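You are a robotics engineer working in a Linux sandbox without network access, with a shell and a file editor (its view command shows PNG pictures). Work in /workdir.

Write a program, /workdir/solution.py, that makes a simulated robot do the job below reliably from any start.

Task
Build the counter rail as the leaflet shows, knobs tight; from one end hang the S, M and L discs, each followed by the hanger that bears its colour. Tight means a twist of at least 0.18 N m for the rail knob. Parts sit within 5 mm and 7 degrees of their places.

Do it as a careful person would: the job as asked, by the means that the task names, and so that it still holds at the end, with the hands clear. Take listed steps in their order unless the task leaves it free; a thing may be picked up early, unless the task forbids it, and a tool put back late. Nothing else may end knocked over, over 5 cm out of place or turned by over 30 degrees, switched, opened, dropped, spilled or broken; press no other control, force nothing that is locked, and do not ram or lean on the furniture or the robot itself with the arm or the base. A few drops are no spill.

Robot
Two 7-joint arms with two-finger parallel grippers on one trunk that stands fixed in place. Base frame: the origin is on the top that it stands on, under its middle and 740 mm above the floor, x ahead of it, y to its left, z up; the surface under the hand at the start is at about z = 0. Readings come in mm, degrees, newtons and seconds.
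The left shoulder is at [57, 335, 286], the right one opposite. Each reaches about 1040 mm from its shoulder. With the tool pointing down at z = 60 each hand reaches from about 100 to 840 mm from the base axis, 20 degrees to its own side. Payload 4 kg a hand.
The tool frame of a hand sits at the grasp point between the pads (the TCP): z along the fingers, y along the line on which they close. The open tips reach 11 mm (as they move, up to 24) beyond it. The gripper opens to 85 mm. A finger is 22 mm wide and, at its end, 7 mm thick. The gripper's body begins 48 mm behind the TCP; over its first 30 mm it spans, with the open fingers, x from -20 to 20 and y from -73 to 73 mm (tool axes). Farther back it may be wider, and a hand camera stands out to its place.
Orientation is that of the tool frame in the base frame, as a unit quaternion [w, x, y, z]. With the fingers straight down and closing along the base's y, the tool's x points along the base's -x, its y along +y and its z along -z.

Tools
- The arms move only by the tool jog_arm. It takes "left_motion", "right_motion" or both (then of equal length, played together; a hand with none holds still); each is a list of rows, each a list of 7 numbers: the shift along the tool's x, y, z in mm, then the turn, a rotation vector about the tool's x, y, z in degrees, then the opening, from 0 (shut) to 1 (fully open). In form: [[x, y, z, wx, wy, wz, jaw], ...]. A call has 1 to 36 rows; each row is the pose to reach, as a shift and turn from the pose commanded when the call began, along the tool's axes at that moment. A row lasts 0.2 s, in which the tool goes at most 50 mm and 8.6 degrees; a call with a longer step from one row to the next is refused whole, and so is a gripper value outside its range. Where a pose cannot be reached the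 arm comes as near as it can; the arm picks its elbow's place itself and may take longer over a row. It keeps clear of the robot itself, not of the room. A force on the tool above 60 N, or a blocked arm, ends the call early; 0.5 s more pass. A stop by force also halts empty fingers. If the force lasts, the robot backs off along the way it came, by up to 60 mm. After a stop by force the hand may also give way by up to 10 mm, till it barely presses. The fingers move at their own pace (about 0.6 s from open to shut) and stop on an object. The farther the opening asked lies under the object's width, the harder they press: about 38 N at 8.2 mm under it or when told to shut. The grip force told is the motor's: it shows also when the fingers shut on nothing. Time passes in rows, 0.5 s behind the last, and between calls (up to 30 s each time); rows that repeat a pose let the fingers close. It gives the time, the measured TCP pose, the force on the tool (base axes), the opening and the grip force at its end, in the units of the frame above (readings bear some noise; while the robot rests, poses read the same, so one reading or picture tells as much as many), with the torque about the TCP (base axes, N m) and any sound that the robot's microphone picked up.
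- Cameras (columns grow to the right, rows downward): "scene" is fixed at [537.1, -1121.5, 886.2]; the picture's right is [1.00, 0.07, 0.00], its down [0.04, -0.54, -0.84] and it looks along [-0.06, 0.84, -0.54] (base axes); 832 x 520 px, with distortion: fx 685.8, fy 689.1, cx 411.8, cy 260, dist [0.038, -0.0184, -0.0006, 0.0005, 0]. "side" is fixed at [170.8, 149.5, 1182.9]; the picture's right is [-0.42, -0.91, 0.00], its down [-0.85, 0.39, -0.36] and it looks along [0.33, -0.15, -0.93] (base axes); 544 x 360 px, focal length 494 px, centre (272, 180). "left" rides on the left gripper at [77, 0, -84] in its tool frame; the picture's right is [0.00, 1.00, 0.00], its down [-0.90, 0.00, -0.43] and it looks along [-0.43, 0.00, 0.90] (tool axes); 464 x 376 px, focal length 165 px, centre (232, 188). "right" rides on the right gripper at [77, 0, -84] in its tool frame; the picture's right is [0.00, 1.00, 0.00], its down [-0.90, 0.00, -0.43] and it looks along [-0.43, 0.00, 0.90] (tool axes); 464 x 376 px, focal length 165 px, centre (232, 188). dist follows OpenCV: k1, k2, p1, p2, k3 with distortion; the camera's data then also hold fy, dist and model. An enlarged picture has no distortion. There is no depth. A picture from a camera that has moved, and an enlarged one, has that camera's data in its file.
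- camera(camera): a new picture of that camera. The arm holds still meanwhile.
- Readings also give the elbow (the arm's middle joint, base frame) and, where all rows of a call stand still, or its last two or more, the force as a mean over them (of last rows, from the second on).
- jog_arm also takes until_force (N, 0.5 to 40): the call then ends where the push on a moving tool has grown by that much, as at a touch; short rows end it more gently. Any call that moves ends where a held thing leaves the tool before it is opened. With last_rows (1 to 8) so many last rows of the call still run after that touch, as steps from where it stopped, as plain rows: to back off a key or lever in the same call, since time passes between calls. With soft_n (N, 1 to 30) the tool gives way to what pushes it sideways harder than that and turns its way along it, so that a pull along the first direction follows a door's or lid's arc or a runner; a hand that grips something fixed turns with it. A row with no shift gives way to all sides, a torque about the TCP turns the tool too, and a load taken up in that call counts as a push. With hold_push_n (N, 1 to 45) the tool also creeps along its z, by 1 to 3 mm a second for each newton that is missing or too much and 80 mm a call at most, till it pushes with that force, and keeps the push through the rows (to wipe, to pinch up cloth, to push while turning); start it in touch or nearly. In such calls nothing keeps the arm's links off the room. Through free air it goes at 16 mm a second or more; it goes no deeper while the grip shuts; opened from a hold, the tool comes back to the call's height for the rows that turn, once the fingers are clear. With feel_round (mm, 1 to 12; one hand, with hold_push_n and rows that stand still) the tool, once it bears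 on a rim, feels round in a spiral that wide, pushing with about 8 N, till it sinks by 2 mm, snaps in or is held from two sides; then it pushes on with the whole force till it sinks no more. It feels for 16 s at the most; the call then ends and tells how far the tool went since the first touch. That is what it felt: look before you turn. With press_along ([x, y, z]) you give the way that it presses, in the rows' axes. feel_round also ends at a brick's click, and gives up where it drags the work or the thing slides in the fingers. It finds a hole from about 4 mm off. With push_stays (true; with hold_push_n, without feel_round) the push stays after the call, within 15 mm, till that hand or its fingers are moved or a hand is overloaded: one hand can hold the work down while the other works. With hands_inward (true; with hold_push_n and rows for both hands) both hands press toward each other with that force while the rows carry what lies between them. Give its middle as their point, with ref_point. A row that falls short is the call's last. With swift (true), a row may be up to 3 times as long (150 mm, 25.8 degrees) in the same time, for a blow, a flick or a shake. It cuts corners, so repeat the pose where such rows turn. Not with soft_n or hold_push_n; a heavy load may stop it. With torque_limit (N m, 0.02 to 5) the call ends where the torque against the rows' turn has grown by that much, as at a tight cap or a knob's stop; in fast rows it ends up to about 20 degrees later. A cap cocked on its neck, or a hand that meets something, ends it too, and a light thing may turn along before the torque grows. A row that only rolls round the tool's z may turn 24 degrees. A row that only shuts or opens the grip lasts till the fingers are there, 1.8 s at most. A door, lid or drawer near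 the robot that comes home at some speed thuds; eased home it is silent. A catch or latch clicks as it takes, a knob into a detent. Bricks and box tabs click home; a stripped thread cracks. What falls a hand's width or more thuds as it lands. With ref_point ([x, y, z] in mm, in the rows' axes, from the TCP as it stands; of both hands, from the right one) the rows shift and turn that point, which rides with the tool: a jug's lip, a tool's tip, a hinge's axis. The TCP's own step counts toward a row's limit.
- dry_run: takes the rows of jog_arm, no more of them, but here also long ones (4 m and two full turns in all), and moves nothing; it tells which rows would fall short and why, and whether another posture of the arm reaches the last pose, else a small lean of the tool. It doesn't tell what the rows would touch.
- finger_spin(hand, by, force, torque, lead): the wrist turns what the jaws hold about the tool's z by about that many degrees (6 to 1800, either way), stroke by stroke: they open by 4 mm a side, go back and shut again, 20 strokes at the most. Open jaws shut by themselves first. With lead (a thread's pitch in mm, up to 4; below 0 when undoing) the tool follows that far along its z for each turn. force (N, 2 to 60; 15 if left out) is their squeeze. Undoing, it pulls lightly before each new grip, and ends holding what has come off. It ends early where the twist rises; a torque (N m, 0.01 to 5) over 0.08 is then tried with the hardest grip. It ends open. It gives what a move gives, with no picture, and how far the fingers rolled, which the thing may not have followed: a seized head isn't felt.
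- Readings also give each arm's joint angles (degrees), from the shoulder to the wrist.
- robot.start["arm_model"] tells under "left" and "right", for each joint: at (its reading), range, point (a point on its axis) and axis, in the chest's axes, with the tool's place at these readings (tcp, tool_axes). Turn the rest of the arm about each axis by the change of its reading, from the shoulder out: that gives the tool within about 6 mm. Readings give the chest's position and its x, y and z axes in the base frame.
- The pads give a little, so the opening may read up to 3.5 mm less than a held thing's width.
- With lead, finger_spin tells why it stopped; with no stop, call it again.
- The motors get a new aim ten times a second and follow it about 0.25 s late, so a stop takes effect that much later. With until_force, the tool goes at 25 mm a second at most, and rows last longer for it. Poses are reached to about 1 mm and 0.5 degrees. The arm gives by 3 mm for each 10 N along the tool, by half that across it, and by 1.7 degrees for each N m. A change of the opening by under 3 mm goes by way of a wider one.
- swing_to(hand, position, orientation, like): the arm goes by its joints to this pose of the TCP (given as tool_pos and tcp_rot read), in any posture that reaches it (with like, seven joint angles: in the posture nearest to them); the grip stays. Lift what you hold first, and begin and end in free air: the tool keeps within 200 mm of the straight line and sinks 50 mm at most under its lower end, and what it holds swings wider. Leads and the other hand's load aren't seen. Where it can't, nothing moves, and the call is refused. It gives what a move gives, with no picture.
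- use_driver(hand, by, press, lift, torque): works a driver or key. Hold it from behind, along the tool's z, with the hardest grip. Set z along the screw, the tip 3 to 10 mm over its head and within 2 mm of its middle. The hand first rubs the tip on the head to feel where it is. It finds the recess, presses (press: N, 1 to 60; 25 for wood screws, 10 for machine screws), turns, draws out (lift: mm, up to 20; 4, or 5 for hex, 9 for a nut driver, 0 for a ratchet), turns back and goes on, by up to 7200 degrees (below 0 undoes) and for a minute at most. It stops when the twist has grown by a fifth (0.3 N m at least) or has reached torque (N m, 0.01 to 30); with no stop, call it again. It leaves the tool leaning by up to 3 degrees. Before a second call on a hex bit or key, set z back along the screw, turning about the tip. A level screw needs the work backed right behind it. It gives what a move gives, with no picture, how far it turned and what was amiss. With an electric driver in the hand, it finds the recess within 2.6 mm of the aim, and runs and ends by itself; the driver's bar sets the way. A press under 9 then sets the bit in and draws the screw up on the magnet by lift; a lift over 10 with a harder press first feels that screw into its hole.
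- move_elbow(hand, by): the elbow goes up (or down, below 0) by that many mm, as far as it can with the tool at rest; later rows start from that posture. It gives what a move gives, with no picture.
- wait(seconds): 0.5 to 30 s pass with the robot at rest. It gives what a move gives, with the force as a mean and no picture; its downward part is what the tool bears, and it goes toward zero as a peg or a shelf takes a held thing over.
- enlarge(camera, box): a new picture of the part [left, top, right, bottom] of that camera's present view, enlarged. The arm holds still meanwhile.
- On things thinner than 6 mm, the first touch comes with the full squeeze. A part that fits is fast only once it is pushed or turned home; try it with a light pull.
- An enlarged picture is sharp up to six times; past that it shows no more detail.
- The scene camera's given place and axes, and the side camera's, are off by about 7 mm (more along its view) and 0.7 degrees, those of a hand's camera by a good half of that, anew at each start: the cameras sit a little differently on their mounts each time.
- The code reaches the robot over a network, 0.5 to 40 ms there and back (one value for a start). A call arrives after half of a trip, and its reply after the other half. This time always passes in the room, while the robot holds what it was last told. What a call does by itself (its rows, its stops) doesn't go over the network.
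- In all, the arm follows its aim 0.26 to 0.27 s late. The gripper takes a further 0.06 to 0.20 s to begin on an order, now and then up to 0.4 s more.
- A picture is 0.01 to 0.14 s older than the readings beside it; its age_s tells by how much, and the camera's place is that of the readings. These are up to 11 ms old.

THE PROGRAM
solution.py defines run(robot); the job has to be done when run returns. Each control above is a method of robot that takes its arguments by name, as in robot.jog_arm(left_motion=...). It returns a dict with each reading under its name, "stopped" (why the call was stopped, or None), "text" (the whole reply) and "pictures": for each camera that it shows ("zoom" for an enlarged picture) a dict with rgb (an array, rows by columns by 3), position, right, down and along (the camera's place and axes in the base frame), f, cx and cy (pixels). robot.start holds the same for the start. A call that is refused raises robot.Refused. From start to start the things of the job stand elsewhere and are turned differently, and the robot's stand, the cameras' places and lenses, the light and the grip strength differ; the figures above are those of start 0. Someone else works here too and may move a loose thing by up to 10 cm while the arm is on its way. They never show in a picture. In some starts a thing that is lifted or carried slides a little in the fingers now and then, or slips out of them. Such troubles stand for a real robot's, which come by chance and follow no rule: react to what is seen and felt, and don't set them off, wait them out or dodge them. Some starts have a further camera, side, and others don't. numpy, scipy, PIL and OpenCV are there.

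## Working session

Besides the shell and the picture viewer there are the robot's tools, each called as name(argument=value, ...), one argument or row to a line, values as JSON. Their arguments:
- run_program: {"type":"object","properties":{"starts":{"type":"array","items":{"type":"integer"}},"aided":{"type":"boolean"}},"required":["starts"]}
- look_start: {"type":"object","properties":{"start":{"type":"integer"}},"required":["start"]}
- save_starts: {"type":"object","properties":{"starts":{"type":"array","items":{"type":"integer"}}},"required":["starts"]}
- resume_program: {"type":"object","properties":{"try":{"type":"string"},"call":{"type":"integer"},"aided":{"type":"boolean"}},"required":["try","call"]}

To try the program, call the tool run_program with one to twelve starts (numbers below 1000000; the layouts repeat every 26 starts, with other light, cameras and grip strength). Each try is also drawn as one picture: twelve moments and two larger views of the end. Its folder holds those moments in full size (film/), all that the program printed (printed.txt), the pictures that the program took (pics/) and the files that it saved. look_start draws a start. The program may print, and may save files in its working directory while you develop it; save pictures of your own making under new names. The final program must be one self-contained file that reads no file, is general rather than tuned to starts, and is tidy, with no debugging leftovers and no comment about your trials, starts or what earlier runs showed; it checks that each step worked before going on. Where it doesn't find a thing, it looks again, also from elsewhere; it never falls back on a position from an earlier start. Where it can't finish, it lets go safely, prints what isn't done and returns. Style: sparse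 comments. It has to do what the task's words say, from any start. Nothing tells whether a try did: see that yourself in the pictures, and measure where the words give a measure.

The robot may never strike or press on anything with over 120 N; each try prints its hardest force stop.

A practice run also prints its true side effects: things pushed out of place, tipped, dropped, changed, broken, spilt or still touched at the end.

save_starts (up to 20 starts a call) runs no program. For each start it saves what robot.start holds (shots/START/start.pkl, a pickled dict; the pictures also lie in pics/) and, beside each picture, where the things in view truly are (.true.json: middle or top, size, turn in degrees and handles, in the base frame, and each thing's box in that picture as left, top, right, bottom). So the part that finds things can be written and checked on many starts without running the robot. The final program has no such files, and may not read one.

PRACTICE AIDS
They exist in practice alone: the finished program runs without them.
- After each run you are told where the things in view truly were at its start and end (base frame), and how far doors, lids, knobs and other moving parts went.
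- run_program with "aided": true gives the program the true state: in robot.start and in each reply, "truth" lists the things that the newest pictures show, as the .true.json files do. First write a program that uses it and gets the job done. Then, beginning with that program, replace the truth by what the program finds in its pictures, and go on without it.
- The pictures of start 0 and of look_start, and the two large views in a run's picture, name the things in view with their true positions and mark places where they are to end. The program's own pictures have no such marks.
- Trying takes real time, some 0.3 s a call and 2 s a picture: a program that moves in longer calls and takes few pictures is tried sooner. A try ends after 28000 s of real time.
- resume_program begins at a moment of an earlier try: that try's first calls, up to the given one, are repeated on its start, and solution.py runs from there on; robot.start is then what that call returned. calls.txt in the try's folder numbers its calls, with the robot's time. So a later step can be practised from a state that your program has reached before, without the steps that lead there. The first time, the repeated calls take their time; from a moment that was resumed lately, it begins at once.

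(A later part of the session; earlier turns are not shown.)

run_program(
  starts=[36,29,3,4,5,6,7,8,9,10],
  aided=true,
)

```text
start 36: the program ran to its end; ended at 1403 s after 1056 calls; force stops 0; side effects: hanger large is still touched; rail bar is still touched; picture: runs/036_start36/film.png
truly, at the start (base frame, mm): rail upright middle [629.0, 290.0, 117.0], turned 45.0 degrees; rail upright middle [693.0, 354.0, 117.0], turned 45.0 degrees; notched bar middle [580.0, -57.0, 29.0], turned 45.0 degrees; yellow size disc middle [774.0, 293.0, 48.0], turned 45.0 degrees; small child hanger middle [266.0, -215.0, 86.0], turned 45.0 degrees; green size disc middle [697.0, 216.0, 48.0], turned 45.0 degrees; medium child hanger middle [227.0, -254.0, 86.0], turned 45.0 degrees; red size disc middle [735.0, 255.0, 48.0], turned 45.0 degrees; large child hanger middle [304.0, -176.0, 86.0], turned 45.0 degrees; rail knob middle [774.0, 145.0, 25.0], turned 45.0 degrees; rail knob middle [838.0, 209.0, 25.0], turned 45.0 degrees; rail foot middle [488.0, 35.0, 26.0], turned 45.0 degrees; rail board middle [502.0, 21.0, 32.0], turned 45.0 degrees
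truly, at the end (base frame, mm): rail upright middle [377.0, -115.0, 131.0], turned 38.0 degrees; rail upright middle [533.0, 227.0, 268.0], turned -39.0 degrees; notched bar middle [462.0, 24.0, 283.0], turned 67.0 degrees; yellow size disc middle [415.0, -85.0, 236.0], turned 68.0 degrees; small child hanger middle [430.0, -43.0, 190.0], turned 78.0 degrees; green size disc middle [452.0, 2.0, 271.0], turned 67.0 degrees; medium child hanger middle [468.0, 44.0, 225.0], turned 78.0 degrees; red size disc middle [489.0, 88.0, 306.0], turned 65.0 degrees; large child hanger middle [483.0, 139.0, 304.0], turned 143.0 degrees; rail knob middle [396.0, -147.0, 240.0], turned 151.0 degrees; rail knob middle [531.0, 178.0, 371.0], turned -127.0 degrees; rail foot middle [509.0, 31.0, 41.0], turned 39.0 degrees; rail leaflet middle [267.0, 224.0, 133.0], turned 49.0 degrees; rail board middle [502.0, 21.0, 32.0], turned 45.0 degrees

start 29: the program ran to its end; ended at 7616 s after 4805 calls; force stops 1, the hardest at 60 N; side effects: disc small on the floor; disc medium on the floor; picture: runs/036_start29/film.png
truly, at the start (base frame, mm): rail upright middle [594.0, 254.0, 117.0], turned 45.0 degrees; rail upright middle [658.0, 318.0, 117.0], turned 45.0 degrees; notched bar middle [544.0, -92.0, 29.0], turned 45.0 degrees; yellow size disc middle [739.0, 258.0, 48.0], turned 45.0 degrees; small child hanger middle [230.0, -251.0, 86.0], turned 45.0 degrees; green size disc middle [661.0, 180.0, 48.0], turned 45.0 degrees; medium child hanger middle [191.0, -290.0, 86.0], turned 45.0 degrees; red size disc middle [700.0, 219.0, 48.0], turned 45.0 degrees; large child hanger middle [269.0, -212.0, 86.0], turned 45.0 degrees; rail knob middle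 [739.0, 109.0, 25.0], turned 45.0 degrees; rail knob middle [803.0, 173.0, 25.0], turned 45.0 degrees; rail foot middle [453.0, 0.0, 26.0], turned 45.0 degrees; rail board middle [467.0, -14.0, 32.0], turned 45.0 degrees
truly, at the end (base frame, mm): rail upright middle [318.0, -135.0, 121.0], turned 45.0 degrees; rail upright middle [587.0, 134.0, 121.0], turned 45.0 degrees; notched bar middle [453.0, 0.0, 205.0], turned 45.0 degrees; yellow size disc middle [956.0, -50.0, -703.0], turned 39.0 degrees; small child hanger middle [231.0, -250.0, 86.0], turned 45.0 degrees; green size disc middle [1193.0, -394.0, -703.0], turned 40.0 degrees; medium child hanger middle [471.0, 18.0, 139.0], turned 45.0 degrees; red size disc middle [507.0, 53.0, 202.0], turned 45.0 degrees; large child hanger middle [269.0, -211.0, 86.0], turned 45.0 degrees; rail knob middle [318.0, -135.0, 235.0], turned 147.0 degrees; rail knob middle [587.0, 134.0, 235.0], turned -151.0 degrees; rail leaflet middle [238.0, 209.0, 133.0], turned 33.0 degrees; rail foot middle [453.0, 0.0, 26.0], turned 45.0 degrees

start 3: the program ran to its end; ended at 1888 s after 1225 calls; force stops 4, the hardest at 93 N; side effects: none; picture: runs/036_start3/film.png
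truly, at the start (base frame, mm): rail upright middle [594.0, 254.0, 117.0], turned 45.0 degrees; rail upright middle [658.0, 318.0, 117.0], turned 45.0 degrees; notched bar middle [544.0, -92.0, 29.0], turned 45.0 degrees; yellow size disc middle [739.0, 258.0, 48.0], turned 45.0 degrees; small child hanger middle [230.0, -251.0, 86.0], turned 45.0 degrees; green size disc middle [661.0, 180.0, 48.0], turned 45.0 degrees; medium child hanger middle [191.0, -290.0, 86.0], turned 45.0 degrees; red size disc middle [700.0, 219.0, 48.0], turned 45.0 degrees; large child hanger middle [269.0, -212.0, 86.0], turned 45.0 degrees; rail knob middle [739.0, 109.0, 25.0], turned 45.0 degrees; rail knob middle [803.0, 173.0, 25.0], turned 45.0 degrees; rail foot middle [453.0, 0.0, 26.0], turned 45.0 degrees; rail board middle [467.0, -14.0, 32.0], turned 45.0 degrees
truly, at the end (base frame, mm): rail upright middle [318.0, -134.0, 121.0], turned 45.0 degrees; rail upright middle [587.0, 134.0, 121.0], turned 45.0 degrees; notched bar middle [452.0, -1.0, 205.0], turned 45.0 degrees; yellow size disc middle [363.0, -91.0, 202.0], turned 45.0 degrees; small child hanger middle [436.0, -21.0, 139.0], turned 37.0 degrees; green size disc middle [349.0, 492.0, 37.0], turned 45.0 degrees; medium child hanger middle [471.0, 18.0, 139.0], turned 45.0 degrees; red size disc middle [505.0, 52.0, 202.0], turned 45.0 degrees; large child hanger middle [542.0, 86.0, 139.0], turned 45.0 degrees; rail knob middle [318.0, -134.0, 235.0], turned 163.0 degrees; rail knob middle [587.0, 134.0, 235.0], turned 163.0 degrees; rail leaflet middle [179.0, 194.0, 133.0], turned 42.0 degrees; rail foot middle [453.0, 0.0, 26.0], turned 45.0 degrees

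start 4: the program ran to its end; ended at 4886 s after 3466 calls; force stops 0; side effects: disc medium is still touched; picture: runs/036_start4/film.png
truly, at the start (base frame, mm): rail upright middle [594.0, 254.0, 117.0], turned 45.0 degrees; rail upright middle [658.0, 318.0, 117.0], turned 45.0 degrees; notched bar middle [544.0, -92.0, 29.0], turned 45.0 degrees; yellow size disc middle [739.0, 258.0, 48.0], turned 45.0 degrees; small child hanger middle [230.0, -251.0, 86.0], turned 45.0 degrees; green size disc middle [661.0, 180.0, 48.0], turned 45.0 degrees; medium child hanger middle [191.0, -290.0, 86.0], turned 45.0 degrees; red size disc middle [700.0, 219.0, 48.0], turned 45.0 degrees; large child hanger middle [269.0, -212.0, 86.0], turned 45.0 degrees; rail knob middle [739.0, 109.0, 25.0], turned 45.0 degrees; rail knob middle [803.0, 173.0, 25.0], turned 45.0 degrees; rail foot middle [453.0, 0.0, 26.0], turned 45.0 degrees; rail board middle [467.0, -14.0, 32.0], turned 45.0 degrees
truly, at the end (base frame, mm): rail upright middle [273.0, -116.0, 115.0], turned 43.0 degrees; rail upright middle [574.0, 124.0, 121.0], turned 48.0 degrees; notched bar middle [432.0, -5.0, 202.0], turned 42.0 degrees; yellow size disc middle [358.0, -87.0, 62.0], turned -16.0 degrees; small child hanger middle [375.0, -20.0, 54.0], turned -16.0 degrees; green size disc middle [433.0, -20.0, 255.0], turned 46.0 degrees; medium child hanger middle [449.0, 11.0, 136.0], turned 40.0 degrees; red size disc middle [489.0, 45.0, 201.0], turned 40.0 degrees; large child hanger middle [332.0, 67.0, 21.0], turned -45.0 degrees; rail knob middle [295.0, -137.0, 225.0], turned 155.0 degrees; rail knob middle [574.0, 119.0, 235.0], turned -106.0 degrees; rail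 foot middle [447.0, -14.0, 26.0], turned 48.0 degrees; rail board middle [467.0, -14.0, 32.0], turned 45.0 degrees; rail leaflet middle [217.0, 188.0, 133.0], turned 36.0 degrees

start 5: the program ran to its end; ended at 2080 s after 1428 calls; force stops 0; side effects: none; picture: runs/036_start5/film.png
truly, at the start (base frame, mm): rail upright middle [629.0, 290.0, 117.0], turned 45.0 degrees; rail upright middle [693.0, 353.0, 117.0], turned 45.0 degrees; notched bar middle [580.0, -57.0, 29.0], turned 45.0 degrees; yellow size disc middle [774.0, 293.0, 48.0], turned 45.0 degrees; small child hanger middle [266.0, -215.0, 86.0], turned 45.0 degrees; green size disc middle [697.0, 216.0, 48.0], turned 45.0 degrees; medium child hanger middle [227.0, -254.0, 86.0], turned 45.0 degrees; red size disc middle [735.0, 254.0, 48.0], turned 45.0 degrees; large child hanger middle [304.0, -176.0, 86.0], turned 45.0 degrees; rail knob middle [774.0, 145.0, 25.0], turned 45.0 degrees; rail knob middle [838.0, 208.0, 25.0], turned 45.0 degrees; rail foot middle [488.0, 35.0, 26.0], turned 45.0 degrees; rail board middle [502.0, 21.0, 32.0], turned 45.0 degrees
truly, at the end (base frame, mm): rail upright middle [353.0, -99.0, 121.0], turned 45.0 degrees; rail upright middle [622.0, 170.0, 121.0], turned -45.0 degrees; notched bar middle [488.0, 36.0, 205.0], turned 45.0 degrees; yellow size disc middle [401.0, -52.0, 202.0], turned 45.0 degrees; small child hanger middle [434.0, -16.0, 139.0], turned 45.0 degrees; green size disc middle [440.0, 196.0, 11.0], turned 135.0 degrees; medium child hanger middle [506.0, 55.0, 139.0], turned 45.0 degrees; red size disc middle [541.0, 89.0, 202.0], turned 45.0 degrees; large child hanger middle [575.0, 125.0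, 139.0], turned 45.0 degrees; rail knob middle [353.0, -99.0, 235.0], turned 162.0 degrees; rail knob middle [622.0, 170.0, 235.0], turned -119.0 degrees; rail leaflet middle [275.0, 225.0, 133.0], turned 44.0 degrees; rail foot middle [488.0, 35.0, 26.0], turned 45.0 degrees

start 6: the program ran to its end; ended at 5252 s after 3442 calls; force stops 0; side effects: hanger small on the floor; picture: runs/036_start6/film.png
truly, at the start (base frame, mm): rail upright middle [629.0, 290.0, 117.0], turned 45.0 degrees; rail upright middle [693.0, 354.0, 117.0], turned 45.0 degrees; notched bar middle [580.0, -57.0, 29.0], turned 45.0 degrees; yellow size disc middle [774.0, 293.0, 48.0], turned 45.0 degrees; small child hanger middle [266.0, -215.0, 86.0], turned 45.0 degrees; green size disc middle [697.0, 216.0, 48.0], turned 45.0 degrees; medium child hanger middle [227.0, -254.0, 86.0], turned 45.0 degrees; red size disc middle [735.0, 255.0, 48.0], turned 45.0 degrees; large child hanger middle [304.0, -176.0, 86.0], turned 45.0 degrees; rail knob middle [774.0, 145.0, 25.0], turned 45.0 degrees; rail knob middle [838.0, 209.0, 25.0], turned 45.0 degrees; rail foot middle [488.0, 35.0, 26.0], turned 45.0 degrees; rail board middle [502.0, 21.0, 32.0], turned 45.0 degrees
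truly, at the end (base frame, mm): rail upright middle [353.0, -99.0, 121.0], turned 45.0 degrees; rail upright middle [622.0, 170.0, 121.0], turned -45.0 degrees; notched bar middle [488.0, 35.0, 205.0], turned 45.0 degrees; yellow size disc middle [399.0, -53.0, 202.0], turned -128.0 degrees; small child hanger middle [585.0, -590.0, -731.0], turned 63.0 degrees; green size disc middle [469.0, 16.0, 202.0], turned 45.0 degrees; medium child hanger middle [504.0, 54.0, 139.0], turned 45.0 degrees; red size disc middle [541.0, 87.0, 202.0], turned 45.0 degrees; large child hanger middle [577.0, 122.0, 139.0], turned 46.0 degrees; rail knob middle [353.0, -99.0, 235.0], turned 152.0 degrees; rail knob middle [622.0, 170.0, 235.0], turned -92.0 degrees; rail leaflet middle [215.0, 183.0, 133.0], turned 44.0 degrees; rail foot middle [488.0, 35.0, 26.0], turned 45.0 degrees

start 7: the program ran to its end; ended at 6998 s after 4139 calls; force stops 1, the hardest at 74 N; side effects: rail post1 on the floor; rail bar on the floor; rail knob1 on the floor; hanger small on the floor; picture: runs/036_start7/film.png
truly, at the start (base frame, mm): rail upright middle [629.0, 290.0, 117.0], turned 45.0 degrees; rail upright middle [693.0, 353.0, 117.0], turned 45.0 degrees; notched bar middle [580.0, -57.0, 29.0], turned 45.0 degrees; yellow size disc middle [774.0, 293.0, 48.0], turned 45.0 degrees; small child hanger middle [266.0, -215.0, 86.0], turned 45.0 degrees; green size disc middle [697.0, 216.0, 48.0], turned 45.0 degrees; medium child hanger middle [227.0, -254.0, 86.0], turned 45.0 degrees; red size disc middle [735.0, 254.0, 48.0], turned 45.0 degrees; large child hanger middle [304.0, -176.0, 86.0], turned 45.0 degrees; rail knob middle [774.0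, 145.0, 25.0], turned 45.0 degrees; rail knob middle [838.0, 208.0, 25.0], turned 45.0 degrees; rail foot middle [488.0, 35.0, 26.0], turned 45.0 degrees; rail board middle [502.0, 21.0, 32.0], turned 45.0 degrees
truly, at the end (base frame, mm): rail upright middle [354.0, -99.0, 121.0], turned 45.0 degrees; rail upright middle [1025.0, -629.0, -729.0], turned -37.0 degrees; notched bar middle [928.0, -443.0, -728.0], turned -38.0 degrees; yellow size disc middle [252.0, 40.0, 8.0], turned 135.0 degrees; small child hanger middle [1209.0, -519.0, -731.0], turned 121.0 degrees; green size disc middle [717.0, 168.0, 28.0], turned 112.0 degrees; medium child hanger middle [415.0, -27.0, 50.0], turned 48.0 degrees; red size disc middle [423.0, 207.0, 38.0], turned -136.0 degrees; large child hanger middle [463.0, 65.0, 49.0], turned -129.0 degrees; rail knob middle [488.0, -88.0, 25.0], turned -62.0 degrees; rail knob middle [1095.0, -538.0, -726.0], turned 143.0 degrees; rail foot middle [488.0, 35.0, 26.0], turned 45.0 degrees; rail leaflet middle [194.0, 177.0, 133.0], turned 41.0 degrees
truly, parts that move: white sample box right side turns from 90 (shut) to 0 (open) degrees: 0 at the start, 0 to 0 on the way, 0 at the end; white sample box right back ear turns from 90 (shut) to 0 (open) degrees: 0 at the start, 0 to 0 on the way, 0 at the end; white sample box right front ear turns from 90 (shut) to 0 (open) degrees: -0 at the start, -0 to -0 on the way, -0 at the end

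start 8: the program ran to its end; ended at 5192 s after 3909 calls; force stops 0; side effects: disc small on the floor; picture: runs/036_start8/film.png
truly, at the start (base frame, mm): rail upright middle [629.0, 290.0, 117.0], turned 45.0 degrees; rail upright middle [693.0, 354.0, 117.0], turned 45.0 degrees; notched bar middle [580.0, -57.0, 29.0], turned 45.0 degrees; yellow size disc middle [774.0, 293.0, 48.0], turned 45.0 degrees; small child hanger middle [266.0, -215.0, 86.0], turned 45.0 degrees; green size disc middle [697.0, 216.0, 48.0], turned 45.0 degrees; medium child hanger middle [227.0, -254.0, 86.0], turned 45.0 degrees; red size disc middle [735.0, 255.0, 48.0], turned 45.0 degrees; large child hanger middle [304.0, -176.0, 86.0], turned 45.0 degrees; rail knob middle [774.0, 145.0, 25.0], turned 45.0 degrees; rail knob middle [838.0, 209.0, 25.0], turned 45.0 degrees; rail foot middle [488.0, 35.0, 26.0], turned 45.0 degrees; rail board middle [502.0, 21.0, 32.0], turned 45.0 degrees
truly, at the end (base frame, mm): rail upright middle [353.0, -99.0, 121.0], turned 45.0 degrees; rail upright middle [622.0, 170.0, 121.0], turned -45.0 degrees; notched bar middle [488.0, 35.0, 205.0], turned 45.0 degrees; yellow size disc middle [129.0, 683.0, -738.0], turned 45.0 degrees; small child hanger middle [436.0, -18.0, 139.0], turned 45.0 degrees; green size disc middle [470.0, 18.0, 202.0], turned 45.0 degrees; medium child hanger middle [572.0, 173.0, 89.0], turned -54.0 degrees; red size disc middle [735.0, 255.0, 48.0], turned 45.0 degrees; large child hanger middle [517.0, 314.0, 60.0], turned 151.0 degrees; rail knob middle [353.0, -99.0, 235.0], turned 157.0 degrees; rail knob middle [622.0, 170.0, 235.0], turned -136.0 degrees; rail leaflet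 middle [274.0, 226.0, 133.0], turned 39.0 degrees; rail foot middle [488.0, 35.0, 26.0], turned 45.0 degrees

start 9: the program ran to its end; ended at 2951 s after 1937 calls; force stops 0; side effects: hanger medium is still touched; picture: runs/036_start9/film.png
truly, at the start (base frame, mm): rail upright middle [629.0, 290.0, 117.0], turned 45.0 degrees; rail upright middle [693.0, 353.0, 117.0], turned 45.0 degrees; notched bar middle [580.0, -57.0, 29.0], turned 45.0 degrees; yellow size disc middle [774.0, 293.0, 48.0], turned 45.0 degrees; small child hanger middle [266.0, -215.0, 86.0], turned 45.0 degrees; green size disc middle [697.0, 216.0, 48.0], turned 45.0 degrees; medium child hanger middle [227.0, -254.0, 86.0], turned 45.0 degrees; red size disc middle [735.0, 254.0, 48.0], turned 45.0 degrees; large child hanger middle [304.0, -176.0, 86.0], turned 45.0 degrees; rail knob middle [774.0, 145.0, 25.0], turned 45.0 degrees; rail knob middle [838.0, 208.0, 25.0], turned 45.0 degrees; rail foot middle [488.0, 35.0, 26.0], turned 45.0 degrees; rail board middle [502.0, 21.0, 32.0], turned 45.0 degrees
truly, at the end (base frame, mm): rail upright middle [353.0, -99.0, 121.0], turned 45.0 degrees; rail upright middle [622.0, 169.0, 121.0], turned -45.0 degrees; notched bar middle [488.0, 34.0, 205.0], turned 45.0 degrees; yellow size disc middle [399.0, -55.0, 202.0], turned -135.0 degrees; small child hanger middle [437.0, -21.0, 139.0], turned 43.0 degrees; green size disc middle [470.0, 18.0, 202.0], turned 45.0 degrees; medium child hanger middle [405.0, 51.0, 348.0], turned -94.0 degrees; red size disc middle [541.0, 88.0, 202.0], turned -135.0 degrees; large child hanger middle [509.0, 207.0, 24.0], turned -54.0 degrees; rail knob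 middle [353.0, -99.0, 235.0], turned -165.0 degrees; rail knob middle [622.0, 169.0, 235.0], turned -118.0 degrees; rail foot middle [488.0, 35.0, 26.0], turned 45.0 degrees; rail leaflet middle [300.0, 247.0, 133.0], turned 45.0 degrees; rail board middle [502.0, 21.0, 32.0], turned 45.0 degrees

start 10: the program ran to its end; ended at 12746 s after 6910 calls; force stops 1, the hardest at 60 N; side effects: rail foot tipped; rail post0 on the floor; rail post1 on the floor; rail bar on the floor; rail knob0 on the floor; rail knob1 on the floor; picture: runs/036_start10/film.png
truly, at the start (base frame, mm): rail upright middle [629.0, 290.0, 117.0], turned 45.0 degrees; rail upright middle [693.0, 354.0, 117.0], turned 45.0 degrees; notched bar middle [580.0, -57.0, 29.0], turned 45.0 degrees; yellow size disc middle [774.0, 293.0, 48.0], turned 45.0 degrees; small child hanger middle [266.0, -215.0, 86.0], turned 45.0 degrees; green size disc middle [697.0, 216.0, 48.0], turned 45.0 degrees; medium child hanger middle [227.0, -254.0, 86.0], turned 45.0 degrees; red size disc middle [735.0, 255.0, 48.0], turned 45.0 degrees; large child hanger middle [304.0, -176.0, 86.0], turned 45.0 degrees; rail knob middle [774.0, 145.0, 25.0], turned 45.0 degrees; rail knob middle [838.0, 209.0, 25.0], turned 45.0 degrees; rail foot middle [488.0, 35.0, 26.0], turned 45.0 degrees; rail board middle [502.0, 21.0, 32.0], turned 45.0 degrees
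truly, at the end (base frame, mm): rail upright middle [716.0, -508.0, -727.0], turned 93.0 degrees; rail upright middle [731.0, -130.0, -728.0], turned 89.0 degrees; notched bar middle [636.0, -323.0, -725.0], turned 88.0 degrees; yellow size disc middle [329.0, 45.0, 16.0], turned -45.0 degrees; small child hanger middle [676.0, -451.0, -718.0], turned 146.0 degrees; green size disc middle [236.0, -63.0, -738.0], turned -106.0 degrees; medium child hanger middle [460.0, -13.0, 43.0], turned -40.0 degrees; red size disc middle [529.0, -543.0, -738.0], turned -51.0 degrees; large child hanger middle [578.0, -347.0, -725.0], turned 174.0 degrees; rail knob middle [601.0, -514.0, -723.0], turned -93.0 degrees; rail knob middle [617.0, -134.0, -726.0], turned -88.0 degrees; rail leaflet middle [446.0, 57.0, 58.0], turned 38.0 degrees
```

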